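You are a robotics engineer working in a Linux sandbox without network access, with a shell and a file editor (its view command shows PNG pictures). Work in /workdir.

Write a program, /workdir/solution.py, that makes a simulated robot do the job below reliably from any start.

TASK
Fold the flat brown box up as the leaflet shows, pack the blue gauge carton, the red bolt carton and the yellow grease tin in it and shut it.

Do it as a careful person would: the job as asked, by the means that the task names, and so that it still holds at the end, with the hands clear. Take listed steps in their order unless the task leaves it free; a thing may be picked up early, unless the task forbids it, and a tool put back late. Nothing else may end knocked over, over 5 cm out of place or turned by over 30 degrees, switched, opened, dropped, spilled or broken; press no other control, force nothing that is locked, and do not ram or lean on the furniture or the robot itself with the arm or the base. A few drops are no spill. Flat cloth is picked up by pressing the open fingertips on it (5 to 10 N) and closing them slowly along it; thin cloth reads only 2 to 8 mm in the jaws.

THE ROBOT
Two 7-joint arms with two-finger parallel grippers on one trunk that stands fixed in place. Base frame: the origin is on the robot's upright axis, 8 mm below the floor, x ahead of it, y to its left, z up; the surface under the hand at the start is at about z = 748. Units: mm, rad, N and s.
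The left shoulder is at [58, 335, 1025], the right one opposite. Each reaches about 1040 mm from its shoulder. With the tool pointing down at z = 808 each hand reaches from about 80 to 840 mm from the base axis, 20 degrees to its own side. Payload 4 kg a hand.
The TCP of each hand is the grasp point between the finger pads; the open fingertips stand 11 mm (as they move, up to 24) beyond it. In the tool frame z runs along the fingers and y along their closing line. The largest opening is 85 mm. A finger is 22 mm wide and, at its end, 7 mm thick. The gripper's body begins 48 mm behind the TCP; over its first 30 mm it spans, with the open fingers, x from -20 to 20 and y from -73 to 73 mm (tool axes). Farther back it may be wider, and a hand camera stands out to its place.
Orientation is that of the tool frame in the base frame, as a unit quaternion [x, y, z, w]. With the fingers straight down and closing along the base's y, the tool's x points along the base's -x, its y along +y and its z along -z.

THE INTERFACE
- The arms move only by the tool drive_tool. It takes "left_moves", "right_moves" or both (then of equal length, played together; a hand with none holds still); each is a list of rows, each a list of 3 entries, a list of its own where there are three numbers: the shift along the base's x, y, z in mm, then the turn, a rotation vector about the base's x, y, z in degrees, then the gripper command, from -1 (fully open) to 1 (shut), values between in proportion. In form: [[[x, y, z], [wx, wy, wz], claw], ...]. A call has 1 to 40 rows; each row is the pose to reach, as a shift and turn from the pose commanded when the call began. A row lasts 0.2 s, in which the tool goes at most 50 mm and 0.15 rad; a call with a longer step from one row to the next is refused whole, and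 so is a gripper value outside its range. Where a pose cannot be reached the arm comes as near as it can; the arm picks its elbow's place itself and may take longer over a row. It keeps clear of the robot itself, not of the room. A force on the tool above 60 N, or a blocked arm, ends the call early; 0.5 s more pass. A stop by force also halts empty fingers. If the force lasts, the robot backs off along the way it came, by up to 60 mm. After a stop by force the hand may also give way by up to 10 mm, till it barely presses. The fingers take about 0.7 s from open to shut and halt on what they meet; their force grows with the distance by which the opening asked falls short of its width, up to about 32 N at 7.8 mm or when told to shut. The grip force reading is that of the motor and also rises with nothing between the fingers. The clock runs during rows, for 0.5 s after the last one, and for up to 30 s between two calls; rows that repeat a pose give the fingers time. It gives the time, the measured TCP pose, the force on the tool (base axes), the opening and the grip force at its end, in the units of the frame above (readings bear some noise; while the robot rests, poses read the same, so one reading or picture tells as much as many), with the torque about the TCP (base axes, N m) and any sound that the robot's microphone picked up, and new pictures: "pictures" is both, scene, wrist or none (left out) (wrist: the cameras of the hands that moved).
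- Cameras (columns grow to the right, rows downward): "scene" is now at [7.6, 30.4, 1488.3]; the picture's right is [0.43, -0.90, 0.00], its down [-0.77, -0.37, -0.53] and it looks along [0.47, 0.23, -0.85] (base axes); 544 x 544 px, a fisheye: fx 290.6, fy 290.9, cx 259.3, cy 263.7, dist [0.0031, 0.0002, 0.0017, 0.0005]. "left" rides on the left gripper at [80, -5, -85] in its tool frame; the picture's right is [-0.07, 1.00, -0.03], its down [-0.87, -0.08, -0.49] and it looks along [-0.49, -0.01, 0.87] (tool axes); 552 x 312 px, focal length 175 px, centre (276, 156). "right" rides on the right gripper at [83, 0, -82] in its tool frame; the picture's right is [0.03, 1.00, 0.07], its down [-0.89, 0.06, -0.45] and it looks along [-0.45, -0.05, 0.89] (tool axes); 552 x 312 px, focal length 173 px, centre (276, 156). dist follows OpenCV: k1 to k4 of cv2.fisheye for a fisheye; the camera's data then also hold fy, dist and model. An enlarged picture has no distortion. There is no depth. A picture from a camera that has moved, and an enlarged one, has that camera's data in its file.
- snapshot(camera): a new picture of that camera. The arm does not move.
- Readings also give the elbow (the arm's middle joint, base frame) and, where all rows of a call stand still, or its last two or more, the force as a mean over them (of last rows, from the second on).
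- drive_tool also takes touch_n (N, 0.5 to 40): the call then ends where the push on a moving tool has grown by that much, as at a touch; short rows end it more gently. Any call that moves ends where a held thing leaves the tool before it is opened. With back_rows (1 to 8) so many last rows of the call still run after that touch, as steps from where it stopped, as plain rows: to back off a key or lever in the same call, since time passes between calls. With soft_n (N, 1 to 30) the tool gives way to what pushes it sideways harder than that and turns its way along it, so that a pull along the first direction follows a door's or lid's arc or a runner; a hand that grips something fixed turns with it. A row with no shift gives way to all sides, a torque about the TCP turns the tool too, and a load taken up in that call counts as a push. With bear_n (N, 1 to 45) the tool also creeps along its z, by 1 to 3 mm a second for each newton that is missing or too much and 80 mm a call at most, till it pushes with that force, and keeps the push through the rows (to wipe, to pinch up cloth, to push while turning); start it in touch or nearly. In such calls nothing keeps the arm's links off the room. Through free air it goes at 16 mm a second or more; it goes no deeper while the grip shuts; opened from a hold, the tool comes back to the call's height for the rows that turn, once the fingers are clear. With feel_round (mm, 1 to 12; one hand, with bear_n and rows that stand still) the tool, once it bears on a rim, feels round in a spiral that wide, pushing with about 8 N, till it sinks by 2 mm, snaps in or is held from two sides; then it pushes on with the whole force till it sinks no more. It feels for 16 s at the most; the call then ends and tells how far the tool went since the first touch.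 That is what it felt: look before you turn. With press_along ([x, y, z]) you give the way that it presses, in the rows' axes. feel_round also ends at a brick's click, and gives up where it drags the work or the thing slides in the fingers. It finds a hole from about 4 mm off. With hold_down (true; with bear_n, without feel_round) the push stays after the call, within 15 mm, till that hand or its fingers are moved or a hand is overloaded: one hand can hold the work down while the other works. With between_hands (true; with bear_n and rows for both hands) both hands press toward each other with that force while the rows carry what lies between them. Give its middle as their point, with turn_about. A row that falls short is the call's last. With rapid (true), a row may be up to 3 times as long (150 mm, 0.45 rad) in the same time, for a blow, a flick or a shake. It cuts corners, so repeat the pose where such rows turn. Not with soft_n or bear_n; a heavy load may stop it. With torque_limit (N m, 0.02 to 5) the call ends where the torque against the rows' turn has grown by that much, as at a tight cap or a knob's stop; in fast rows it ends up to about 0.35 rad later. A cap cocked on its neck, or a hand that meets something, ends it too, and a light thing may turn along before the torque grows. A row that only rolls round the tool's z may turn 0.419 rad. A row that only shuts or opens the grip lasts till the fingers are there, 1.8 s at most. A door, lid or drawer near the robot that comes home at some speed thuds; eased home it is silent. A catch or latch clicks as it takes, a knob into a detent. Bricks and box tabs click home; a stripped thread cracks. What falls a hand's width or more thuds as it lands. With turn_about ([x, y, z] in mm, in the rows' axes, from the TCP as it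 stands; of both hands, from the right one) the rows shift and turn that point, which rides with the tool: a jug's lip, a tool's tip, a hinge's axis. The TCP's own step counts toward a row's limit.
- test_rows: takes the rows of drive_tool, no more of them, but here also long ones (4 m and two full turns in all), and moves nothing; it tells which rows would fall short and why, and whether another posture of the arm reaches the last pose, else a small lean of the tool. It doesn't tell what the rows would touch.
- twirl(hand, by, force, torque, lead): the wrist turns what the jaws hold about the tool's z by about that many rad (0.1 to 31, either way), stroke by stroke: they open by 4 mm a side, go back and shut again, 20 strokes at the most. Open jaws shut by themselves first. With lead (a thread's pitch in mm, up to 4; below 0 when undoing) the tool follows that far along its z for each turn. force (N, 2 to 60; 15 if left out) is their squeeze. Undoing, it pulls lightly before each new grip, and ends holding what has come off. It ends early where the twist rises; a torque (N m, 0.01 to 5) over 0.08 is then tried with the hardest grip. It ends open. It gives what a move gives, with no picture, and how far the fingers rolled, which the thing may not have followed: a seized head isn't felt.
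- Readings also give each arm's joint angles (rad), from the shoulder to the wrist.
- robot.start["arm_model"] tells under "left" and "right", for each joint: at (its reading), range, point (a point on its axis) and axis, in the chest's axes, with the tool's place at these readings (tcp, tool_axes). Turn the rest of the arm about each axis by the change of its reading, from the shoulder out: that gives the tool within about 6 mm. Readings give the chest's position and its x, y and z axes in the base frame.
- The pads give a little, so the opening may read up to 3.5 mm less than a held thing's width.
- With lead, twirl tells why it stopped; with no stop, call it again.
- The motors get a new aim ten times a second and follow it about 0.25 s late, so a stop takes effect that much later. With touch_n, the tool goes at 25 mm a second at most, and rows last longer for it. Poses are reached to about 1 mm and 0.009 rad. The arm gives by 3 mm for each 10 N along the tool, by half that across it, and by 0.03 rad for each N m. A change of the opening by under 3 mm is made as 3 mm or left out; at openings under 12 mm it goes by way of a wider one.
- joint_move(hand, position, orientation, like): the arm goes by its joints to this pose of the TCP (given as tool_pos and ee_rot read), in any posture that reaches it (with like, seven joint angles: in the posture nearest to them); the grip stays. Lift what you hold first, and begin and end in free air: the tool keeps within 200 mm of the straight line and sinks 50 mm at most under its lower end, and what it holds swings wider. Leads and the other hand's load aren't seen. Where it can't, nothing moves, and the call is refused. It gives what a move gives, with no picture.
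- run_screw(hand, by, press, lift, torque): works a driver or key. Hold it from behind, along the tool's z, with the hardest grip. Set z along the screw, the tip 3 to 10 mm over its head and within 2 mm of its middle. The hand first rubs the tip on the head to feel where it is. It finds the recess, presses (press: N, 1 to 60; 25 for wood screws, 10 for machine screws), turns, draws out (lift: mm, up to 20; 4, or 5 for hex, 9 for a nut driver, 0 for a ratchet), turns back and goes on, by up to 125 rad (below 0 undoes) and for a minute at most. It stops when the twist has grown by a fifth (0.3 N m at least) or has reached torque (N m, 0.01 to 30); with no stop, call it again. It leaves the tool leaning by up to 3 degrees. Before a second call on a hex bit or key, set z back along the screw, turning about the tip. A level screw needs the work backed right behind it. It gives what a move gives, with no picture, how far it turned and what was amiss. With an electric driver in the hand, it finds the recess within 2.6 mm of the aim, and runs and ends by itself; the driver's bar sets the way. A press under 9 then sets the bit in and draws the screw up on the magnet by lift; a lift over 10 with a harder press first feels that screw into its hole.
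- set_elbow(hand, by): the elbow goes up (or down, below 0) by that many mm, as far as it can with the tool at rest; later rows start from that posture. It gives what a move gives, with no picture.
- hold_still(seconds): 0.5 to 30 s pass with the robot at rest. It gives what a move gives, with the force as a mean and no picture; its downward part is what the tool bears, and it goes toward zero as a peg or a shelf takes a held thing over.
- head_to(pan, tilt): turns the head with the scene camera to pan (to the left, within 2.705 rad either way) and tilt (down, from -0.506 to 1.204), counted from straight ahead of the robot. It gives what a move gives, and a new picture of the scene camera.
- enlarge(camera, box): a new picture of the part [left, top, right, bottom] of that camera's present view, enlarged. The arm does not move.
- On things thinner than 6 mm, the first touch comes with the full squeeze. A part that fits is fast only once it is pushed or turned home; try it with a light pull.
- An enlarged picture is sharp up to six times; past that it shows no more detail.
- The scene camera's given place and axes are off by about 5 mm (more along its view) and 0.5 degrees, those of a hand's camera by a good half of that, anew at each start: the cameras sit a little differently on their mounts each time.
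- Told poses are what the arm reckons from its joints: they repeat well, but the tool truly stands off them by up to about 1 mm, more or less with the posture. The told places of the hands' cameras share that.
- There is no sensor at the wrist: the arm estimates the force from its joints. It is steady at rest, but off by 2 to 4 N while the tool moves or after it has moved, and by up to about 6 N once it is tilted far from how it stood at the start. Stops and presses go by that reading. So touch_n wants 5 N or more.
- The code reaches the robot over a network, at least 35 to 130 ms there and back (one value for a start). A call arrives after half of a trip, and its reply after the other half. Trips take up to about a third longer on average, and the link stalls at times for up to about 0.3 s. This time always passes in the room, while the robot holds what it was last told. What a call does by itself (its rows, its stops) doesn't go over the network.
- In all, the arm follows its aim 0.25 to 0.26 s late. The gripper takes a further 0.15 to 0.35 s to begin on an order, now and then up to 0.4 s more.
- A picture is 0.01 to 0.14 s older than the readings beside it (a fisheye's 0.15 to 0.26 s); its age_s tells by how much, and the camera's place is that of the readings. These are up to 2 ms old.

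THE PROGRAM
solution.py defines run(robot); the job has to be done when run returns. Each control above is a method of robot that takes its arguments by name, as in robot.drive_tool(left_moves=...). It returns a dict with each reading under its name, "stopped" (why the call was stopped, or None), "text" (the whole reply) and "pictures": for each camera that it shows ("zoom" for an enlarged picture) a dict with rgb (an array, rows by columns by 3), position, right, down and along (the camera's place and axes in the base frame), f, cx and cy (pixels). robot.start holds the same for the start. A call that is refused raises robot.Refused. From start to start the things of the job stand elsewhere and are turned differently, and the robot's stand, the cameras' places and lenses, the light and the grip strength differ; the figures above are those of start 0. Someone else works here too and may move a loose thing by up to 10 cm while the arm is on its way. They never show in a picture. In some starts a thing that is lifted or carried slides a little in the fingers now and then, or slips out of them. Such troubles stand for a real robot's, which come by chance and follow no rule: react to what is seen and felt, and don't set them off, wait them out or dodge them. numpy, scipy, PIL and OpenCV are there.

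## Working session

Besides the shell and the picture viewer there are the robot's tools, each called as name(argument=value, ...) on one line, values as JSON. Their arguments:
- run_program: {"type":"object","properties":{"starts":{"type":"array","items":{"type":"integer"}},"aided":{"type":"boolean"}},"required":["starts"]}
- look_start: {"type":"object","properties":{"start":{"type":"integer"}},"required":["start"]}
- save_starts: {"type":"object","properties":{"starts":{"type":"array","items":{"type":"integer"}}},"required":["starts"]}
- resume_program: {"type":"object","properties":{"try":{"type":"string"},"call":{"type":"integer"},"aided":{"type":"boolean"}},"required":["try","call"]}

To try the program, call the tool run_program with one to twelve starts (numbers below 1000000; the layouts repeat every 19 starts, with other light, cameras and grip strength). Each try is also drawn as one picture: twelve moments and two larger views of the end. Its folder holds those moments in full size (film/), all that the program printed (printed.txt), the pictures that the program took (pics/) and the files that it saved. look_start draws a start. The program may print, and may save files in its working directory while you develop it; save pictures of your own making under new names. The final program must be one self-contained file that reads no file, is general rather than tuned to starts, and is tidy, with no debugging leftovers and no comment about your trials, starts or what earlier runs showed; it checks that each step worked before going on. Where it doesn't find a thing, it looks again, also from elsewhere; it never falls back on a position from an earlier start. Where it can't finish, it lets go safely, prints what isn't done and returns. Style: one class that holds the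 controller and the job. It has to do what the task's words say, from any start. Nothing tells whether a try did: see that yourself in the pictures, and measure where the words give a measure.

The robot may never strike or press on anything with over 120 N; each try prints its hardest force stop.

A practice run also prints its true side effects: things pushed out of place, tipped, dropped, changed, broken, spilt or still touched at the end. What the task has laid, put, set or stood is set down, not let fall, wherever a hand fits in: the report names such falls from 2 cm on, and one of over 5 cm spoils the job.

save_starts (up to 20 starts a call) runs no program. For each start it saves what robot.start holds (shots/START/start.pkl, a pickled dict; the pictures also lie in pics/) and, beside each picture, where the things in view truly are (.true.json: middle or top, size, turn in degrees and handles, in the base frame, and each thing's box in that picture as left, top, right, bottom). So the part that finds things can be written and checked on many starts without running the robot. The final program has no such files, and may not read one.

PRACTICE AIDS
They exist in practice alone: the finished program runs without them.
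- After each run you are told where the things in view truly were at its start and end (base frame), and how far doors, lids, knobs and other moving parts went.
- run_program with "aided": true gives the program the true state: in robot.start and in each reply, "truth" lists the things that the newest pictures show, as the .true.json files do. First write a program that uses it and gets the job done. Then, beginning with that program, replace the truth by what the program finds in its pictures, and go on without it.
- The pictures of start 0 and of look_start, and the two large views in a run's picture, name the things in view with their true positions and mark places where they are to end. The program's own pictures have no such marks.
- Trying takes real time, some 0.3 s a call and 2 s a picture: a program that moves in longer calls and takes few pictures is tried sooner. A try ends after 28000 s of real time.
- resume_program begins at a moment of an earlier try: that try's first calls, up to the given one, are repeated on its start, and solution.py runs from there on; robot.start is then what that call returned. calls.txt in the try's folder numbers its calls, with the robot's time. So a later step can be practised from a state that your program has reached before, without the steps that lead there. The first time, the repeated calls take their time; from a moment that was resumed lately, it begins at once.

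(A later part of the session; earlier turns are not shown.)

View /workdir/pics/s.png

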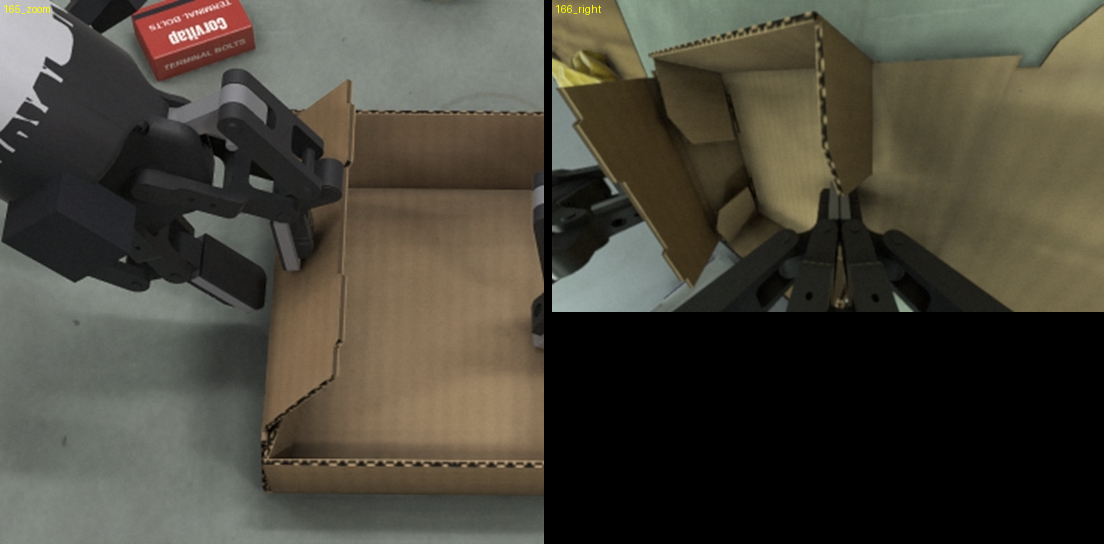

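```bash
cd /workdir && cat src/p0_head.py src/p1_move.py
```

```text
"""Fold the flat mailer box as its leaflet shows, pack the three articles and shut it.

Motions are planned in the box frame: the origin lies on the bench under the middle of the
box's floor, X points across the box away from the robot, Y toward the lid and Z up.
Lengths are in mm, angles in degrees.
"""
import re
from contextlib import suppress

import cv2
import numpy as np
from scipy.spatial.distance import cdist
from scipy.spatial.transform import Rotation

# The blank: board thickness, places of the creases and heights of the panels.
BOARD = 3.0
SIDE_X, WING_X, EAR_Y, END_Y = 81.3, 77.2, 68.2, 71.6
WALL, RIM, INNER, LID, FLAP, WING = 47.1, 6.8, 44.5, 132.8, 37.5, 37.8
LID_Y = END_Y + WALL
FLAP_Y = LID_Y + LID
INNER_Y = -(END_Y + WALL + RIM)
SIDES = {"far": 1, "near": -1}
ENDS = {"back": 1, "front": -1}


def strip(half0, y0, half1, y1):
    return np.array([(-half0, y0), (half0, y0), (half1, y1), (-half1, y1)])


# Each panel: its parent, and its outline on the flat blank, beginning with its crease.
PANELS = {
    "floor": (None, strip(SIDE_X, -END_Y, SIDE_X, END_Y)),
    "front wall": ("floor", strip(82, -END_Y, 82, -LID_Y)),
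    "wall top": ("front wall", strip(78.5, -LID_Y, 78.5, INNER_Y)),
    "inner wall": ("wall top", strip(78.5, INNER_Y, 76, INNER_Y - INNER)),
    "back wall": ("floor", strip(81, END_Y, 81, LID_Y)),
    "lid": ("back wall", strip(WING_X, LID_Y, WING_X, FLAP_Y)),
    "flap": ("lid", strip(72, FLAP_Y, 60, FLAP_Y + FLAP)),
}
for _side, _sign in SIDES.items():
    for _name, _parent, _outline in (
        ("side", "floor", [(SIDE_X, -EAR_Y), (SIDE_X, EAR_Y), (128.3, EAR_Y), (128.3, -EAR_Y)]),
        ("front ear", f"{_side} side", [(84, -EAR_Y), (126, -EAR_Y), (126, -108), (116, -127), (84, -127)]),
        ("back ear", f"{_side} side", [(84, EAR_Y), (126, EAR_Y), (126, 103), (116, 122), (84, 122)]),
        ("wing", "lid", [(WING_X, 244), (WING_X, 125), (89, 130), (99, 140), (115, 167), (115, 229)]),
    ):
        PANELS[f"{_side} {_name}"] = (_parent, np.array(_outline) * (_sign, 1))

# Each article: the direction in which its colour stands out from the bench, as weights of
# log(R/G) and log(G/B), how far it does so at least, and its rough length and width.
ARTICLES = {
    "blue gauge carton": ((-0.6, -0.8), 0.30, (70, 45)),
    "red bolt carton": ((1.0, -0.5), 0.45, (56, 37)),
    "yellow grease tin": ((-0.5, 1.0), 0.50, (47, 47)),
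}
ARTICLE_HEIGHT = 20.0
# Where each goes in the tray (X, Y), and the hand's azimuth there.
SLOTS = {"blue gauge carton": (-32, 14, -90), "red bolt carton": (35, 26, 0), "yellow grease tin": (32, -25, -90)}

SHOULDERS = {"left": np.array([58.0, 335.0, 1025.0]), "right": np.array([58.0, -335.0, 1025.0])}
REST_POSTURE = [0.0, 0.15, 0.0, 1.9, 0.0, 1.1, 0.0]  # elbow up, wrist unwound (rad)
WORK_AREA = np.array([520.0, 0.0, 745.0])  # roughly the middle of the bench within reach


def polar(radius, angle):
    return radius * np.array([np.cos(np.radians(angle)), np.sin(np.radians(angle))])


def heading(vector):
    return np.degrees(np.arctan2(vector[1], vector[0]))


def wrap(angle, period=360):
    return (angle + period / 2) % period - period / 2


def turn(angle, axis=(0, 0, 1)):
    return cv2.Rodrigues(np.radians(angle) * np.array(axis, float))[0]


def attitude(azimuth, lean=0.0, toward=0.0):
    """Fingers down, the hand's camera at the azimuth, the wrist leaning toward another one."""
    return turn(lean, (*polar(1, toward + 90), 0)) @ turn(azimuth) @ np.diag([1.0, -1.0, -1.0])


def tip_length(opening):
    """How far the fingertips stand beyond the TCP; they swing out as the jaws close."""
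    return 57.15 * np.sqrt(1 - (opening / 114.3 - 0.094) ** 2) - 32.4


class BoxPacker:
    """Controller and job. A step that cannot be done raises RuntimeError."""

    def __init__(self, robot):
        self.robot = robot
        self.reading = robot.start
        self.aim = {hand: self.measured(hand) for hand in SHOULDERS}
        self.opening = {hand: min(self.reading[f"{hand}_gripper_width"], 85) for hand in SHOULDERS}
        self.sounds = []
        self.holder = None  # the hand that is holding the box down
        self.scene = None  # the scene camera's whole picture
        self.scene_error = (np.eye(3), np.zeros(3))  # turn and shift that set that camera right
        self.hand_error = {hand: np.zeros(3) for hand in SHOULDERS}  # hand cameras' shifts, tool axes

        self.pose = np.append(WORK_AREA, 0.0)  # the box frame's origin and yaw
        self.mirror = 1.0
        self.folds = dict.fromkeys(PANELS, 0.0)
        self.lying = "floor"  # the panel that lies on the bench
        self.lid_hand, self.front_hand = "left", "right"
        self.packed = []

    # ------------------------------------------------------------------ moving
    # A waypoint is (point midway between the fingertips, attitude, opening), in the box frame.

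    def call(self, control, **arguments):
        reply = getattr(self.robot, control)(**arguments)
        if "left_tool_pos" in reply:
            self.reading = reply
        for heard in re.findall(r"heard: (.*)", reply["text"]):
            self.sounds += re.findall(r"\w+", heard)
        return reply

    def measured(self, hand):
        return np.array(self.reading[f"{hand}_tool_pos"]), Rotation.from_quat(self.reading[f"{hand}_ee_rot"]).as_matrix()

    def tool_pose(self, waypoint):
        point, rotation, opening = waypoint
        rotation = self.axes() @ rotation @ np.diag([1, self.mirror, 1])
        return self.to_base(point) - rotation[:, 2] * tip_length(opening), rotation

    def waypoint(self, pose, opening):
        position, rotation = pose
        point = self.to_box(position + rotation[:, 2] * tip_length(opening))
        return point, self.axes().T @ rotation @ np.diag([1, self.mirror, 1]), opening

    def here(self, hand, shift=(0, 0, 0), opening=None):
        """The waypoint last commanded, shifted or with another opening."""
        point, rotation, present = self.waypoint(self.aim[hand], self.opening[hand])
        return point + shift, rotation, present if opening is None else opening

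    def tip(self, hand):
        """Where the fingertips really are."""
        return self.waypoint(self.measured(hand), self.opening[hand])[0]

    def rows(self, ways, speed):
        """The hands' ways cut into steps of one row each, so that they pass their waypoints together."""
        rows = {hand: [self.here(hand)] for hand in ways}
        for goals in zip(*ways.values()):
            legs = [(own, *own[-1], goal[0] - own[-1][0], Rotation.from_matrix(goal[1] @ own[-1][1].T).as_rotvec(), goal[2])
                    for own, goal in zip(rows.values(), goals)]
            count = 1 + int(max(max(np.linalg.norm(shift) / min(0.2 * speed, 34), np.linalg.norm(swing) / 0.14)
                                for *_, shift, swing, _ in legs))
            for own, point, rotation, opening, shift, swing, final in legs:
                own += [(point + part * shift, Rotation.from_rotvec(part * swing).as_matrix() @ rotation,
                         opening + part * (final - opening)) for part in np.arange(1, count + 1) / count]
        return {hand: own[1:] for hand, own in rows.items()}

    def drive(self, ways, speed, **options):
        """Moves one or both hands through waypoints; tells whether an asked-for touch ended it."""
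        rows = self.rows(ways, speed)
        while all(rows.values()):
            moves, last = {}, {}
            for hand, own in rows.items():
                poses = [self.tool_pose(row) for row in own[:40]]
                position, rotation = self.aim[hand]
                moves[f"{hand}_moves"] = [
                    [(p - position).tolist(), Rotation.from_matrix(r @ rotation.T).as_rotvec(degrees=True).tolist(),
                     float(np.clip(1 - row[2] / 42.5, -1, 1))] for (p, r), row in zip(poses, own)]
                last[hand] = poses[-1]
            reply = self.call("drive_tool", **moves, **options)
            stop, stop_row = reply["stopped"], re.search(r"stopped in row (\d+)", reply["text"])
            done = int(stop_row[1]) if stop_row else 40
            for hand, own in rows.items():
                adrift = "bear_n" in options or "out of reach" in reply["text"]
                self.aim[hand] = self.measured(hand) if adrift else last[hand]
                self.opening[hand] = own[:done][-1][2]
                del own[:done]
            if stop:
                self.aim = {hand: self.measured(hand) for hand in SHOULDERS}
            if stop and "as much as was asked" in stop:
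                return True
            if stop and "left the tool" not in stop:
                raise RuntimeError(f"the arm was stopped: {stop}")
        return False

    def move(self, hand, way, speed=120, **options):
        return self.drive({hand: way}, speed, **options)

    def touch(self, hand, way, force=6):
        return self.move(hand, way, 8, touch_n=force)

    def wait(self, seconds):
        self.call("hold_still", seconds=seconds)

    def fly(self, hand, goal, height=110):
        """Up, across at a safe height and down; the wrist turns the way round that its joint allows."""
        def lean_and_twist(pose, likely):
            up = -pose[1][:, 2]
            axis = np.cross((0, 0, 1), up)
            lean = axis / max(np.linalg.norm(axis), 1e-9) * np.arccos(min(up[2], 1))
            likely += heading(pose[0] - SHOULDERS[hand])
            return np.append(lean, likely + wrap(heading(Rotation.from_rotvec(-lean).apply(pose[1][:, 0])) - likely))

        wound = np.degrees(self.reading[f"{hand}_joint angles"][6]) * (-1 if hand == "left" else 1)
        first, final = lean_and_twist(self.aim[hand], wound), lean_and_twist(self.tool_pose(goal), 0)
        start, rotation, opening = self.here(hand)
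        start, end = (np.append(point[:2], max(point[2], height)) for point in (start, goal[0]))
        count = int(abs(final[3] - first[3]) / 7.5 + np.linalg.norm(final[:3] - first[:3]) / 0.2) + 2
        way = [(start, rotation, opening)]
        for point, state in zip(np.linspace(start, end, count)[1:], np.linspace(first, final, count)[1:]):
            rotation = Rotation.from_rotvec(state[:3]).as_matrix() @ attitude(state[3])
            way.append((point, self.waypoint((point, rotation), 0)[1], goal[2]))
        self.move(hand, way + [goal], 170)
        if np.linalg.norm(self.tip(hand) - goal[0]) > 1.5:
            self.aim[hand] = self.measured(hand)
            self.move(hand, [goal], 50)
        if np.linalg.norm(self.tip(hand) - goal[0]) > 6:
            raise RuntimeError(f"the {hand} hand did not get to its place")

    def park(self, hand):
        """Takes a hand up and to its own side, out of the scene camera's view."""
        if hand == self.holder:
            self.release_hold()
        elif self.opening[hand] < self.reading[f"{hand}_gripper_width"] - 1.5:
            self.move(hand, [self.here(hand, opening=min(self.reading[f"{hand}_gripper_width"] + 15, 85))] * 4)
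        spot = np.array([400, 1.1 * SHOULDERS[hand][1], self.pose[2] + 245])
        if np.linalg.norm(self.aim[hand][0] - spot) > 30:
            self.fly(hand, self.waypoint((spot, attitude(0)), self.opening[hand]), 190)
        if np.abs(np.subtract(self.reading[f"{hand}_joint angles"], REST_POSTURE)).max() > 0.7:
            with suppress(self.robot.Refused):
                self.call("joint_move", hand=hand, position=spot.tolist(), orientation=[1, 0, 0, 0], like=REST_POSTURE)
            self.aim[hand] = self.measured(hand)

    def park_both(self):
        for hand in sorted(SHOULDERS, key=lambda hand: hand == self.holder):
            self.park(hand)

    def hold(self, hand, y, rotation, height=110):
        """Holds the box down with shut fingertips on its middle line, until released."""
        self.fly(hand, ((0, y, 13), rotation, 0), height)
        self.holder = hand
        self.move(hand, [self.here(hand)] * 8, bear_n=35, hold_down=True, press_along=[0, 0, -1])

    def release_hold(self):
        hand, self.holder = self.holder, None
        self.move(hand, [self.here(hand, (0, 0, 30))], 50)
        self.aim[hand] = self.measured(hand)
```

```bash
cd /workdir && cat src/p2_see.py
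```

```text
    # ------------------------------------------------------------------ pictures

    @staticmethod
    def project(view, points):
        """Array column and row at which a picture shows points of the base frame."""
        offset = points - view["position"]
        x, y, z = (offset @ np.array(view[axis]) for axis in ("right", "down", "along"))
        if view.get("model") == "fisheye":
            radius = np.maximum(np.hypot(x, y), 1e-9)
            angle = np.arctan2(radius, z)
            scale = angle * np.polyval([*view["dist"][::-1], 1], angle ** 2) / radius
        else:
            scale = 1 / np.maximum(z, 1.0)
        return np.stack([view["cx"] + view["f"] * x * scale, view["cy"] + view["f"] * y * scale], -1) - 0.5

    def sample(self, view, layer, points):
        """Values of one of a view's layers at points of the base frame."""
        pixels = self.project(view, points).astype(np.float32)
        if pixels.ndim == 2:
            return cv2.remap(layer, pixels[None], None, cv2.INTER_LINEAR)[0]
        return cv2.remap(layer, pixels, None, cv2.INTER_LINEAR)

    @staticmethod
    def plane(middle, half, step):
        """A level grid of points; its rows run along the base's x, its columns along y."""
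        x, y = np.mgrid[-half[0]:half[0] + step / 2:step, -half[1]:half[1] + step / 2:step]
        return np.stack([x, y, np.zeros_like(x)], -1) + middle

    def study(self, picture):
        """A view: the picture with its colours against the bench's, its board and its edges."""
        view = dict(picture, position=np.array(picture["position"], float))
        red, green, blue = cv2.split(np.log(cv2.GaussianBlur(np.float32(picture["rgb"]), (0, 0), 0.7) + 6))
        tone = cv2.merge([red - green, green - blue, green])
        pale = cv2.resize(tone, None, fx=0.125, fy=0.125, interpolation=cv2.INTER_AREA).reshape(-1, 3)
        pale = pale[(pale[:, 2] > np.percentile(pale[:, 2], 85) - 0.5) & (np.abs(pale[:, 1] - 0.14) < 0.3)]
        if len(pale):  # the bench is the least red of the pale things in view
            tone -= np.median(pale[pale[:, 0] <= np.percentile(pale[:, 0], 35)], 0)
        view["tone"] = tone
        warmth = tone[..., 0] + tone[..., 1]
        view["board"] = np.clip((warmth - 0.1) / 0.16, 0, 1) * (tone[..., 0] < 0.5) * (tone[..., 1] < 0.55)
        view["bench"] = np.float32((warmth < 0.14) & (np.abs(tone[..., 0] - tone[..., 1]) < 0.09) & (tone[..., 2] > -0.6))
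        close = cv2.dilate(view["board"], np.ones((7, 7)))
        tensor = 0
        for layer in (green, warmth):
            gx, gy = (cv2.Sobel(layer, -1, *order, scale=1 / 8) for order in ((1, 0), (0, 1)))
            tensor = tensor + cv2.merge([gx * gx, 2 * gx * gy, gy * gy])
        tensor *= (close / (tensor[..., 0] + tensor[..., 2] + 0.06 ** 2))[..., None]
        view["edges"] = {blur: cv2.GaussianBlur(tensor, (0, 0), blur) for blur in (4, 1.3)}
        return view

    def look(self, point=None, half=85):
        """An enlarged view from the scene camera round a point of the base frame, or of the box."""
        point = self.to_base((0, 55, 20)) if point is None else point
        u, v = np.clip(self.project(self.scene, point), half, self.scene["rgb"].shape[0] - half)
        box = [int(edge) for edge in (u - half, v - half, u + half, v + half)]
        picture = self.call("enlarge", camera="scene", box=box)["pictures"]["zoom"]
        rotation, shift = self.scene_error
        data = {key: rotation @ picture[key] for key in ("position", "right", "down", "along")}
        return self.study({**picture, **data, "position": data["position"] + shift})

    def look_from(self, hand):
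        picture = self.call("snapshot", camera=hand)["pictures"][hand]
        return self.study({**picture, "position": picture["position"] + self.measured(hand)[1] @ self.hand_error[hand]})

    # ------------------------------------------------------------------ seeing the box

    def axes(self, yaw=None):
        """The box frame's axes; it is left-handed where the lid lies to the robot's right."""
        return turn(self.pose[3] if yaw is None else yaw) @ np.diag([self.mirror, 1.0, 1.0])

    def to_base(self, points, pose=None):
        pose = self.pose if pose is None else pose
        return np.asarray(points, float) @ self.axes(pose[3]).T + pose[:3]

    def to_box(self, points):
        return (points - self.pose[:3]) @ self.axes()

    def panels(self, folds):
        """Outlines of the panels' middle planes in the box frame, at the given fold angles."""
        frames = {None: np.eye(4)}
        for name, (parent, outline) in PANELS.items():
            crease = outline[1] - outline[0]
            axis = np.append(crease / np.linalg.norm(crease), 0)
            axis *= np.sign(np.cross(axis, np.append(outline[2] - outline[1], 0))[2])
            hinge = np.eye(4)
            hinge[:3, :3] = turn(folds[name], axis)
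            hinge[:3, 3] = (np.eye(3) - hinge[:3, :3]) @ np.append(outline[0], BOARD / 2)
            frames[name] = frames[parent] @ hinge
        level = np.linalg.inv(frames[self.lying])
        return {name: np.array([(x, y, BOARD / 2, 1) for x, y in outline]) @ (level @ frames[name])[:3].T
                for name, (_, outline) in PANELS.items()}

    def unhidden(self, view, panels, points):
        """Which points of the box frame no panel hides from the camera."""
        rays = self.to_box(view["position"]) - points
        rays /= np.linalg.norm(rays, axis=1, keepdims=True)
        seen = np.ones(len(points), bool)
        for corners in panels.values():
            along = corners[1] - corners[0]
            normal = np.cross(along, corners[2] - corners[1])
            frame = np.array([v / np.linalg.norm(v) for v in (along, np.cross(normal, along), normal)])
            start, step, flat = (points - corners[0]) @ frame.T, rays @ frame.T, (corners - corners[0]) @ frame.T
            distance = -start[:, 2] / (step[:, 2] + 1e-9)
            hit = (start + distance[:, None] * step)[:, :2]
            seen &= ~((distance > BOARD) & (hit > flat.min(0)[:2]).all(1) & (hit < flat.max(0)[:2]).all(1))
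        return seen

    def edge_pieces(self, view, folds, names):
        """Both ends of short pieces of the named panels' edges that the camera can see."""
        panels, pieces = self.panels(folds), []
        for name in names:
            for a, b in zip(panels[name][1:], np.roll(panels[name], -1, 0)[1:]):
                line = np.linspace(a, b, int(np.linalg.norm(b - a) / 4) + 2)
                pieces.append(np.stack([line[:-1], line[1:]], 1))
        pieces = np.concatenate(pieces)
        return pieces[self.unhidden(view, panels, pieces.mean(1))]

    def edge_support(self, view, pieces, pose, blur=1.3):
        """For each piece, from 0 to 1, how clearly the picture has an edge along it."""
        if not len(pieces):
            return np.zeros(0)
        ends = self.to_base(pieces, pose)
        dx, dy = np.diff(self.project(view, ends), axis=1)[:, 0].T
        across = np.stack([dy * dy, -dx * dy, dx * dx], 1) / (dx * dx + dy * dy + 0.3)[:, None]
        return (self.sample(view, view["edges"][blur], ends.mean(1)) * across).sum(1)

    def fit_pose(self, view, pose, free=(0, 1, 3)):
        """The pose near the given one whose edges match the view best, and how well they do."""
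        pieces = self.edge_pieces(view, self.folds, PANELS)
        sight = pose[:3] - view["position"]
        steps = np.array([(1, 0, 0, 0), (0, 1, 0, 0), (*(sight / 250), 0), (0, 0, 0, 0.3)])[list(free)]
        moves = (np.indices([3] * len(free)).reshape(len(free), -1).T - 1) @ steps
        for blur, size in ((4, 4), (4, 1.5), (1.3, 1), (1.3, 0.25)):
            for _ in range(12):
                scores = [self.edge_support(view, pieces, pose + size * move, blur).mean() for move in moves]
                if max(scores) <= scores[len(moves) // 2]:
                    break
                pose = pose + size * moves[np.argmax(scores)]
        return pose, max(scores)

    def search_box(self, view, middle, reach, yaws):
        """Poses within reach of the middle at which the box's silhouette fits the board's colour."""
        step, half, found = 4, 340, []
        board = self.sample(view, view["board"], self.plane(middle, np.add(reach, half), step))
        eye = view["position"] - middle
        outlines = self.panels(self.folds).values()
        for yaw in yaws:
            shape = np.zeros((2 * half // step + 1,) * 2, np.float32)
            for corners in outlines:
                corners = corners @ self.axes(yaw).T
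                corners = eye + (corners - eye) * (eye[2] / (eye[2] - corners[:, 2:]))
                cv2.fillConvexPoly(shape, np.int32((corners[:, 1::-1] + half) / step + 0.5), 1)
            inside = cv2.erode(shape, np.ones((3, 3)))
            outside = cv2.dilate(shape, np.ones((9, 9))) - shape
            score = cv2.matchTemplate(board, inside / inside.sum() - outside / outside.sum(), cv2.TM_CCORR)
            shift = np.array(np.unravel_index(score.argmax(), score.shape)) * step - reach
            found.append((score.max(), np.array([*(middle + (*shift, 0)), yaw])))
        return [pose for _, pose in sorted(found, key=lambda entry: -entry[0])]

    def track(self):
        """Looks where the box is now, in case it slid or was moved, and returns the view."""
        view = self.look()
        rival = self.search_box(view, self.pose[:3], (120, 120), self.pose[3] + np.arange(-40, 41, 4))[0]
        (pose, match), (other, other_match) = self.fit_pose(view, self.pose), self.fit_pose(view, rival)
        self.pose = other if other_match > 1.1 * match else pose
        return view

    def agreement(self, view, folds):
        """How much of the view's edges and board the box explains at these fold angles."""
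        pieces = self.edge_pieces(view, folds, PANELS)
        pixel_size = np.linalg.norm(self.pose[:3] - view["position"]) / view["f"]
        places = self.project(view, self.to_base(pieces.mean(1))) * pixel_size
        crowding = np.clip(1 - cdist(places, places) / 6, 0, None).sum(1) / 6
        edges = ((self.edge_support(view, pieces, self.pose) - 0.12) / crowding).sum()
        shape = np.zeros(view["board"].shape, np.uint8)
        for corners in self.panels(folds).values():
            cv2.fillConvexPoly(shape, np.int32(self.project(view, self.to_base(corners)) + 0.5), 1)
        return edges + 0.04 * pixel_size ** 2 * (view["board"][shape > 0] - view["bench"][shape > 0]).sum()

    def fit_fold(self, view, name):
        """Measures one panel's fold angle, and keeps it."""
        def best(angles):
            return max(angles, key=lambda angle: self.agreement(view, {**self.folds, name: angle}))

        rough = best(range(0, 113, 4))
        self.folds[name] = best(range(max(rough - 3, 0), rough + 4))
        return self.folds[name]

    # ------------------------------------------------------------------ seeing the bench

    def find_article(self, view, name, level=0.0):
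        """Middle (base frame), length, width and heading of an article that stands at that level."""
        weights, threshold, size = ARTICLES[name]
        colour = view["tone"][..., :2] @ np.float32(weights) * (view["tone"][..., 2] > -2.2)
        mask = cv2.morphologyEx(np.uint8(colour > threshold), cv2.MORPH_OPEN, np.ones((2, 2)))
        gap = 2 * int(5 * view["f"] / np.linalg.norm(self.pose[:3] - view["position"])) + 1
        mask = cv2.morphologyEx(mask, cv2.MORPH_CLOSE, np.ones((gap, gap)))
        lowest = 14 if name.endswith("tin") else 2  # only the tin's lid is coloured
        found = []
        for contour in cv2.findContours(mask, cv2.RETR_EXTERNAL, cv2.CHAIN_APPROX_SIMPLE)[0]:
            if cv2.contourArea(contour) < 60 or contour.min() < 2 or (contour >= np.flip(mask.shape) - 2).any():
                continue
            pixels = (cv2.convexHull(contour)[:, 0] - (view["cx"], view["cy"])) / view["f"]
            rays = pixels @ np.array([view["right"], view["down"]]) + view["along"]
            top, foot = (np.float32(view["position"] + rays / rays[:, 2:] * (z - view["position"][2]))[:, :2].copy()
                         for z in self.pose[2] + level + np.array([ARTICLE_HEIGHT, lowest]))
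            area, footprint = cv2.intersectConvexConvex(top, foot)
            if area > 0.45 * size[0] * size[1]:
                middle, sides, angle = cv2.minAreaRect(footprint)
                misfit = np.abs(np.log(np.sort(sides)[::-1] / size)).max()
                found.append((misfit, {"middle": np.array([*middle, self.pose[2] + level]), "length": max(sides),
                                       "width": min(sides), "heading": angle + 90 * (sides[1] > sides[0])}))
        misfit, article = min(found, key=lambda entry: entry[0], default=(1, None))
        return article if misfit < 0.25 else None

    def choose_place(self, view):
        """The pose for the flat blank that suits the arms and leaves the fingers room round it."""
        step, half = 4, np.array([440, 600])
        grid = self.plane((*WORK_AREA[:2], self.pose[2]), half, step)
        tone = cv2.medianBlur(self.sample(view, view["tone"], grid), 3)
        count, patches = cv2.connectedComponents(np.uint8(self.sample(view, view["bench"], grid) > 0.6), connectivity=4)
        brightness = np.bincount(patches.ravel(), tone[..., 2].ravel(), count) / np.bincount(patches.ravel(), None, count)
        bare = np.uint8((brightness > -0.3)[patches] & (patches > 0))  # the room's floor is darker
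        for corners in self.panels(self.folds).values():
            cv2.fillConvexPoly(bare, np.int32((self.to_base(corners) - grid[0, 0])[:, 1::-1] / step + 0.5), 1)
        bare = cv2.morphologyEx(bare, cv2.MORPH_CLOSE, np.ones((9, 9)))  # bridges painted lines
        things = np.uint8(np.any([tone[..., :2] @ weights > limit for weights, limit, _ in ARTICLES.values()], 0))
        things = cv2.morphologyEx(things, cv2.MORPH_CLOSE, np.ones((3, 3)))
        things = cv2.morphologyEx(things, cv2.MORPH_OPEN, cv2.getStructuringElement(cv2.MORPH_ELLIPSE, (9, 9)))
        crowded = np.clip(1 - cv2.distanceTransform(1 - things, cv2.DIST_L2, 3) * step / 25, 0, 1)
        unsupported = np.clip(1 - cv2.distanceTransform(bare, cv2.DIST_L2, 3) * step / 25, 0, 1)
        unsupported *= np.where(tone[..., 0] + tone[..., 1] > 0.25, 0.3, 1)  # wood beside the bench

        blank = np.concatenate([np.linspace(outline, np.roll(outline, 1, 0), 3, endpoint=False).reshape(-1, 2)
                                for _, outline in PANELS.values()])
        fingertips = [(0, -185), (0, 300)] + [(s * x, y) for s in (1, -1) for x, y in ((143, 25), (130, 205))]
        hands = fingertips + [(0, y) for y in (-210, -235, -255, 325, 345)]
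        x, y = np.mgrid[380:600:8, -160:161:8].reshape(2, -1)
        square = self.pose[3] - wrap(self.pose[3], 180)
        options = []
        for slant in range(-16, 17, 4):
            def placed(points):
                return np.array(points) @ self.axes(square + slant)[:2, :2].T + np.stack([x, y], 1)[:, None]

            def under(layer, points):
                cells = np.clip(np.int32((placed(points) - grid[0, 0, :2]) / step + 0.5), 0, np.array(layer.shape) - 1)
                return layer[cells[..., 0], cells[..., 1]]

            stretch = np.linalg.norm(placed([(-113, 205), (126, 30)]) - SHOULDERS[self.lid_hand][:2], axis=2)
            cost = (3 * under(crowded, blank).max(1) + 2 * under(crowded, hands).sum(1)
                    + 10 * under(unsupported, blank).mean(1) + 2 * under(unsupported, fingertips).sum(1)
                    + np.abs(stretch - np.clip(stretch, 255, 705)).sum(1) / 8
                    + ((x - 450) / 110) ** 2 + ((y + 10 * self.mirror) / 130) ** 2 + (slant / 18) ** 2)
            options.append((cost.min(), x[cost.argmin()], y[cost.argmin()], self.pose[2], square + slant))
        return np.array(min(options)[1:])
```

```bash
cd /workdir && cat src/p3_fold.py
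```

```text
    # ------------------------------------------------------------------ getting ready

    def ensure(self, what, action, done, tries=3):
        """Does an action, again if need be, until a check shows that it has worked."""
        for attempt in range(tries):
            try:
                action(attempt)
            except RuntimeError as trouble:
                print(f"{what}: {trouble}")
            if done():
                return
            print(f"{what}: not yet done")
        raise RuntimeError(f"could not {what}")

    def find_blank(self):
        self.park_both()
        for sideways in (0, 300, -300):
            middle = WORK_AREA + (0, sideways, 0)
            self.scene = self.call("head_to", pan=float(np.arctan2(middle[1], middle[0])), tilt=0.98)["pictures"]["scene"]
            view = self.look(middle, 150)
            guesses = self.search_box(view, middle, (240, 320), np.arange(0, 360, 4))[:3]
            pose, match = max((self.fit_pose(view, guess) for guess in guesses), key=lambda fit: fit[1])
            if match > 0.18:
                self.pose = pose
                self.pose = self.fit_pose(self.look(), pose, (0, 1, 2, 3))[0]
                if np.cos(np.radians(pose[3])) < 0:
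                    self.mirror, self.lid_hand, self.front_hand = -1.0, "right", "left"
                return view
        raise RuntimeError("the flat box is not to be seen")

    def feel_bench(self, hand):
        self.fly(hand, ((0, 0, 35), attitude(0), 0), 190)
        if not self.move(hand, [((0, 0, -30), attitude(0), 0)], 12, touch_n=6):
            raise RuntimeError("the blank was not felt")
        self.pose[2] += self.tip(hand)[2] - BOARD + 0.4

    def lay_out(self):
        """Takes the blank by its near side and slides it to where both hands can work on it."""
        goal = self.choose_place(self.find_blank())
        end = -1 if self.mirror * wrap(self.pose[3], 180) > 0 else 1
        hand, holder = (self.lid_hand, self.front_hand)[::end]
        self.feel_bench(hand)
        self.calibrate(hand)
        goal[2] = self.pose[2]

        def slide(attempt):
            self.hold(holder, -25 * end, attitude(0, 40, -90 * end))
            self.track()
            self.pinch(hand, self.pry(hand, "near side", (-SIDE_X, 30 * end), 180, 90 * end, WALL, attempt), WALL, 82, 70)
            if not self.has_board(hand):
                raise RuntimeError("the side is not between the fingers")
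            self.park(holder)
            swing, pivot = self.mirror * wrap(goal[3] - self.pose[3]), np.array([0, 60, 0])
            shift = self.to_box(self.to_base(pivot, goal)) - pivot
            point, rotation, _ = self.here(hand)
            self.move(hand, [(pivot + part * shift + turn(part * swing) @ (point - pivot), turn(part * swing) @ rotation, 0)
                             for part in np.linspace(0, 1, 16)], 25, touch_n=20)
            self.pose = goal.copy()
            self.hold(holder, -25 * end, attitude(0, 40, -90 * end))
            self.move(hand, [self.here(hand, opening=60)] * 5)

        def arrived():
            self.park_both()
            self.fit_fold(self.track(), "near side")
            return np.linalg.norm((self.pose - goal)[:2]) < 15 and abs(wrap(self.pose[3] - goal[3])) < 5

        self.ensure("slide the blank into place", slide, arrived, 4)
        self.calibrate(holder)

    def calibrate(self, hand):
        """Sets the cameras right on the blank: a hand camera's error cancels between opposite views."""
        fits = []
        for azimuth in (0, 180):
            self.fly(hand, ((0, 50, 190), attitude(azimuth), 85), 190)
            fits.append((self.fit_pose(self.look_from(hand), self.pose, (0, 1, 2, 3))[0], self.measured(hand)[1]))
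        self.park(hand)
        self.pose[[0, 1, 3]] = (fits[0][0] + fits[1][0])[[0, 1, 3]] / 2
        self.hand_error[hand] += fits[0][1].T @ (self.pose - fits[0][0])[:3]
        self.scene_error = np.eye(3), np.zeros(3)
        view = self.look()
        guess = self.search_box(view, self.pose[:3], (40, 40), [self.pose[3]])[0]
        seen = self.fit_pose(view, guess, (0, 1, 2, 3))[0]
        rotation = turn(self.pose[3] - seen[3])
        self.scene_error = rotation, self.pose[:3] - rotation @ seen[:3]

    # ------------------------------------------------------------------ folding

    @staticmethod
    def across(crease, outward, azimuth):
        """A maker of waypoints in the upright plane across a crease.

        It takes a point as (outward from the crease, up), the wrist's outward lean and the opening.
        The outer finger's pad is put at that point, or else the place that far inward from it.
        """
        def at(point, lean, opening, inward=0.0):
            out, up = np.asarray(point) - polar(opening / 2 - inward, -lean)
            return np.append(crease + polar(out, outward), up), attitude(azimuth, lean, outward), opening
        return at

    def pry(self, hand, name, crease, outward, azimuth, length, attempt):
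        """Lifts a flat panel by pressing a pad on its cut edge, so that it stays a finger's way open.

        A first, firm lift leaves the edge just off the bench, where the pad then takes it easily.
        Returns the waypoint maker for the crease as it was felt.
        """
        at = seen = self.across(np.array(crease, float), outward, azimuth)
        if self.folds[name] > 18:
            self.fly(hand, at((length + 12, 25), 3.5, 85))
            return at

        def arc(radius, angle):
            return at(polar(radius, angle) + (0, level), 3.5, 85)

        self.fly(hand, at((length - 20, 25), 3.5, 85))
        self.move(hand, [at((length + 10, 20), 3.5, 85)], 80)
        for squeeze, top in ((10 + 3 * attempt, 30), (5, 60)):
            self.move(hand, [at((length + 8, 3), 3.5, 85)], 50)
            self.touch(hand, [at((length + 8, -4), 3.5, 85)], 5)
            level = np.clip((self.tip(hand) - at((0, 0), 3.5, 85)[0])[2] - 0.5, -2.5, 1)
            if not self.touch(hand, [arc(length + 6, 0), arc(length - 12, 0)]):
                raise RuntimeError("the panel's edge was not felt")
            error = (self.tip(hand) - seen((length, 0), 3.5, 85)[0])[:2] @ polar(1, outward)
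            at = self.across(crease + polar(np.clip(error, -6, 3), outward), outward, azimuth)
            self.move(hand, [arc(length - squeeze, angle) for angle in [0, 0, *range(0, top, 5)] + [top] * 6], 25)
            self.move(hand, [arc(length + extra, part * top) for extra, part in ((-4, 0.83), (0, 0.67), (5, 0.47), (10, 0.37))], 50)
        return at

    def push_over(self, hand, at, length, angle, lean, opening, lap=10):
        """Gets a pad behind a panel that stands open, lapping its edge, and pushes it to an angle."""
        low = 3 + lean / 8

        def pushing(to):
            edge = polar(length, to) + polar(BOARD / 2, to - 90) + (0, BOARD / 2)
            out, up = edge - polar(lap, max(to, 90 - lean))
            return at((out, max(up, low)), lean, opening)

        self.move(hand, [at((length + 11, low), lean, opening)] * 3 + [at((length - 3, low), lean, opening)], 50)
        self.move(hand, [pushing(to) for to in [*range(32, angle, 8), angle]], 40)
        return pushing

    def pinch(self, hand, at, length, angle, opening):
        """Takes a panel that stands open between the fingers, at an angle to the bench."""
        self.push_over(hand, at, length, angle, 90 - angle, opening, 20)
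        self.move(hand, [at(polar(length - 20, angle) + (0, BOARD / 2), 90 - angle, 0)] * 5, 25)

    def has_board(self, hand):
        return 1.5 < self.reading[f"{hand}_gripper_width"] < 5

    def crease(self, hand, at, length, angle, lean, opening, seconds):
        """Folds a panel that stands open over to an angle, holds it there and lets it spring back."""
        pushing = self.push_over(hand, at, length, angle, lean, opening)
        if seconds:
            self.wait(seconds)
        self.move(hand, [pushing(to) for to in range(angle - 25, int(0.4 * angle), -15)]
                  + [at((85 - 0.4 * angle, 80), 5, opening)], 100)

    def fold_panel(self, name, crease, outward, length, angle, least):
        """Folds a side or wing far enough over that it springs back to about upright."""
        hand = self.lid_hand

        def fold(attempt):
            at = self.pry(hand, name, crease, outward, 90, length, attempt)
            self.crease(hand, at, length, angle + 6 * (self.folds[name] > 60), 5, 70, 15)

        def standing():
            self.park(hand)
            return self.fit_fold(self.look(), name) >= least

        self.ensure(f"fold the {name}", fold, standing, 4)

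    def fold_ear(self, side, end):
        """Sweeps an ear inward with the shut fingers, past square."""
        hand, name = self.lid_hand if end == "back" else self.front_hand, f"{side} {end} ear"

        def sweep(_):
            way = [((SIDES[side] * (86 - 42 * sin + 15 * cos), ENDS[end] * (EAR_Y + 42 * cos + 13 * sin), 24), attitude(0), 0)
                   for cos, sin in (polar(1, angle) for angle in range(-20, 141, 10))]
            self.fly(hand, way[0], 80)
            self.move(hand, way, 60)
            self.wait(5)
            self.move(hand, way[:7:-2], 100)

        def folded():
            self.park(hand)
            return self.fit_fold(self.look(), name) >= 62

        self.ensure(f"fold the {name} in", sweep, folded)

    def raise_sides(self):
        self.hold(self.front_hand, -25, attitude(0, 40, -90))
        for side, sign in SIDES.items():
            self.track()
            self.fold_panel(f"{side} side", (sign * SIDE_X, 30), 90 - 90 * sign, WALL, 146, 76)

    def fold_ears(self):
        self.track()
        for side in SIDES:
            self.fold_ear(side, "back")
        self.park(self.front_hand)
        self.track()
        self.hold(self.lid_hand, 50, attitude(0, 30, 90))
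        self.track()
        for side in SIDES:
            self.fold_ear(side, "front")

    @staticmethod
    def on_inner_wall(front, top, inner, radius):
        """A point on the inner wall's outside, across the front crease, at these three fold angles."""
        slope = front + top + inner
        return (polar(WALL, front) + polar(RIM, front + top) + polar(radius, slope)
                + polar(BOARD / 2, slope - 90) + (0, BOARD / 2))

    def curl_front(self, attempt):
        """Lifts the front panels off the bench, so that a finger gets under them."""
        hand = self.front_hand
        at = self.pry(hand, "inner wall", (0, INNER_Y), -90, 0, INNER, attempt)

        def under(folds, radius, lap=0):
            return at(self.on_inner_wall(*folds, radius) - polar(lap, 75) - (WALL + RIM, 0), 15, 40)

        self.move(hand, [at((INNER + 12, 5), 15, 40)] * 3 + [at((INNER + 2, 5), 15, 40)], 50)
        self.move(hand, [under(folds, INNER, 11) for folds in ((4, 10, 14), (10, 13, 16), (20, 17, 19), (30, 22, 22))]
                  + [under((40, 28, 28), 33), under((48, 34, 34), 30)] + [under((58, 42, 42), 27)] * 6, 30)
        self.move(hand, [under((46, 33, 33), 40), at((26, 75), 15, 40), at((36, 110), 15, 40)])

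    def roll_front(self):
        """The outer finger stands the front wall up while the inner one rolls the rest over the ears."""
        hand, at = self.front_hand, self.across(np.array([0, -END_Y]), -90, 0)
        self.fly(hand, at((100, 47), 40, 35, 42))
        self.move(hand, [at(self.on_inner_wall(25, 19, 19, 22), 40, 35, 42), at(self.on_inner_wall(45, 22, 22, 20), 40, 50, 57),
                         at((12, 66), 40, 50, 57), at((40, 28), 40, 50), at((25, 30), 40, 50)], 40)
        for out, up, lean, opening in ((12, 36, 40, 50), (3, 38, 40, 50), (3, 37, 30, 45), (3, 35, 20, 42), (3, 32, 10, 39),
                                       (3, 26, 0, 33), (2, 17, 0, 22), (1.5, 14, 0, 14), (1, 14, 0, 9), (-1, 14, 0, 5)):
            self.move(hand, [at((out, up), lean, opening)], 20)

    def lock_front(self):
        """Pinches the double wall together and presses it down until both tabs have clicked."""
        hand = self.front_hand

        def astride(height, opening):
            return (0, -END_Y + RIM / 2, height), attitude(0), opening

        for height in (16, 10, 16, 10):
            self.move(hand, [self.here(hand, opening=24)] * 3 + [astride(height, 24)] + [astride(height, 0)] * 12, 30)
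            thickness = self.reading[f"{hand}_gripper_width"]
            if thickness < 10.5:
                break
        self.move(hand, [astride(18, 25)] * 3 + [astride(70, 25)] + [astride(70, 0)] * 2)
        if not 7 < thickness < 10.5:
            raise RuntimeError("the inner wall does not lie against the front wall")
        for x in (0, 44, -44):
            self.fly(hand, ((x, -67, 57), attitude(0), 0), 60)
            self.touch(hand, [((x, -67, 44), attitude(0), 0)])
            for depth in (10, 3, 3):
                self.move(hand, [self.here(hand, (0, 0, -depth))], 10)
                if self.sounds.count("click") >= 2:
                    return

    def fold_front(self):
        def fold(attempt):
            if self.folds["front wall"] < 10:
                self.curl_front(attempt)
            self.roll_front()
            self.lock_front()

        def locked():
            self.park(self.front_hand)
            return self.sounds.count("click") >= 2

        self.track()
        self.sounds = []
        self.ensure("lock the front wall", fold, locked, 1)
        self.folds.update({name: 90 for name in PANELS if "front" in name or "side" in name})
        self.folds.update({"wall top": 86, "inner wall": 94})

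    def raise_back(self):
        """Pulls the back wall up by the flap, then lays the lid down again, which tips the tray up."""
        hand = self.lid_hand

        def carrying(back, lid, flap):
            out, up = polar(WALL, back) + polar(LID, back + lid) + polar(FLAP - 20, flap)
            return (0, END_Y + out, up + BOARD / 2), attitude(0, 90 - flap, 90), 0

        def take_flap(attempt):
            self.pinch(hand, self.pry(hand, "flap", (0, FLAP_Y), 90, 0, FLAP, attempt), FLAP, 60, 25)

        self.park(hand)
        self.track()
        self.hold(self.front_hand, 10, attitude(-90, 27, -90))
        self.track()
        self.ensure("take the lid by its flap", take_flap, lambda: self.has_board(hand))
        self.move(hand, [carrying(back, min(back, 15), max(60, back + 12)) for back in range(0, 91, 6)], 80)
        self.wait(8)
        self.move(hand, [carrying(back, max(0, back - 66) / 2, max(60, back + 12)) for back in range(84, 47, -6)], 80)
        self.release_hold()
        self.move(self.front_hand, [self.here(self.front_hand, shift) for shift in ((0, -10, 40), (0, -70, 140))])
        self.move(hand, [carrying(back, 0, 60) for back in range(42, -1, -6)], 80)
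        if not self.has_board(hand):
            raise RuntimeError("the flap slipped out of the fingers")
        self.folds.update({"back wall": 35, "lid": 7, "flap": 45})
        self.lying = "lid"

    def fold_lid_parts(self):
        """The flap is creased only lightly: its spring is what keeps the lid shut."""
        hand, holder = self.lid_hand, self.front_hand
        self.hold(holder, 150, attitude(0, 30, -90), 170)
        self.move(hand, [self.here(hand, opening=20)])
        self.crease(hand, self.across(np.array([0, FLAP_Y]), 90, 0), FLAP, 100, 15, 40, 0)
        self.park(hand)
        for side, sign in SIDES.items():
            self.track()
            self.fold_panel(f"{side} wing", (sign * WING_X, 205), 90 - 90 * sign, WING, 162, 87)
        self.holder = None
        rotation = self.here(holder)[1]
        self.move(holder, [((0, *(polar(78, angle) + (END_Y, 8))), rotation, 0) for angle in range(0, 71, 10)]
                  + [((0, 90, 170), rotation, 0)], 40)
        self.aim[holder] = self.measured(holder)
        self.lying = "floor"
        self.park(holder)
```

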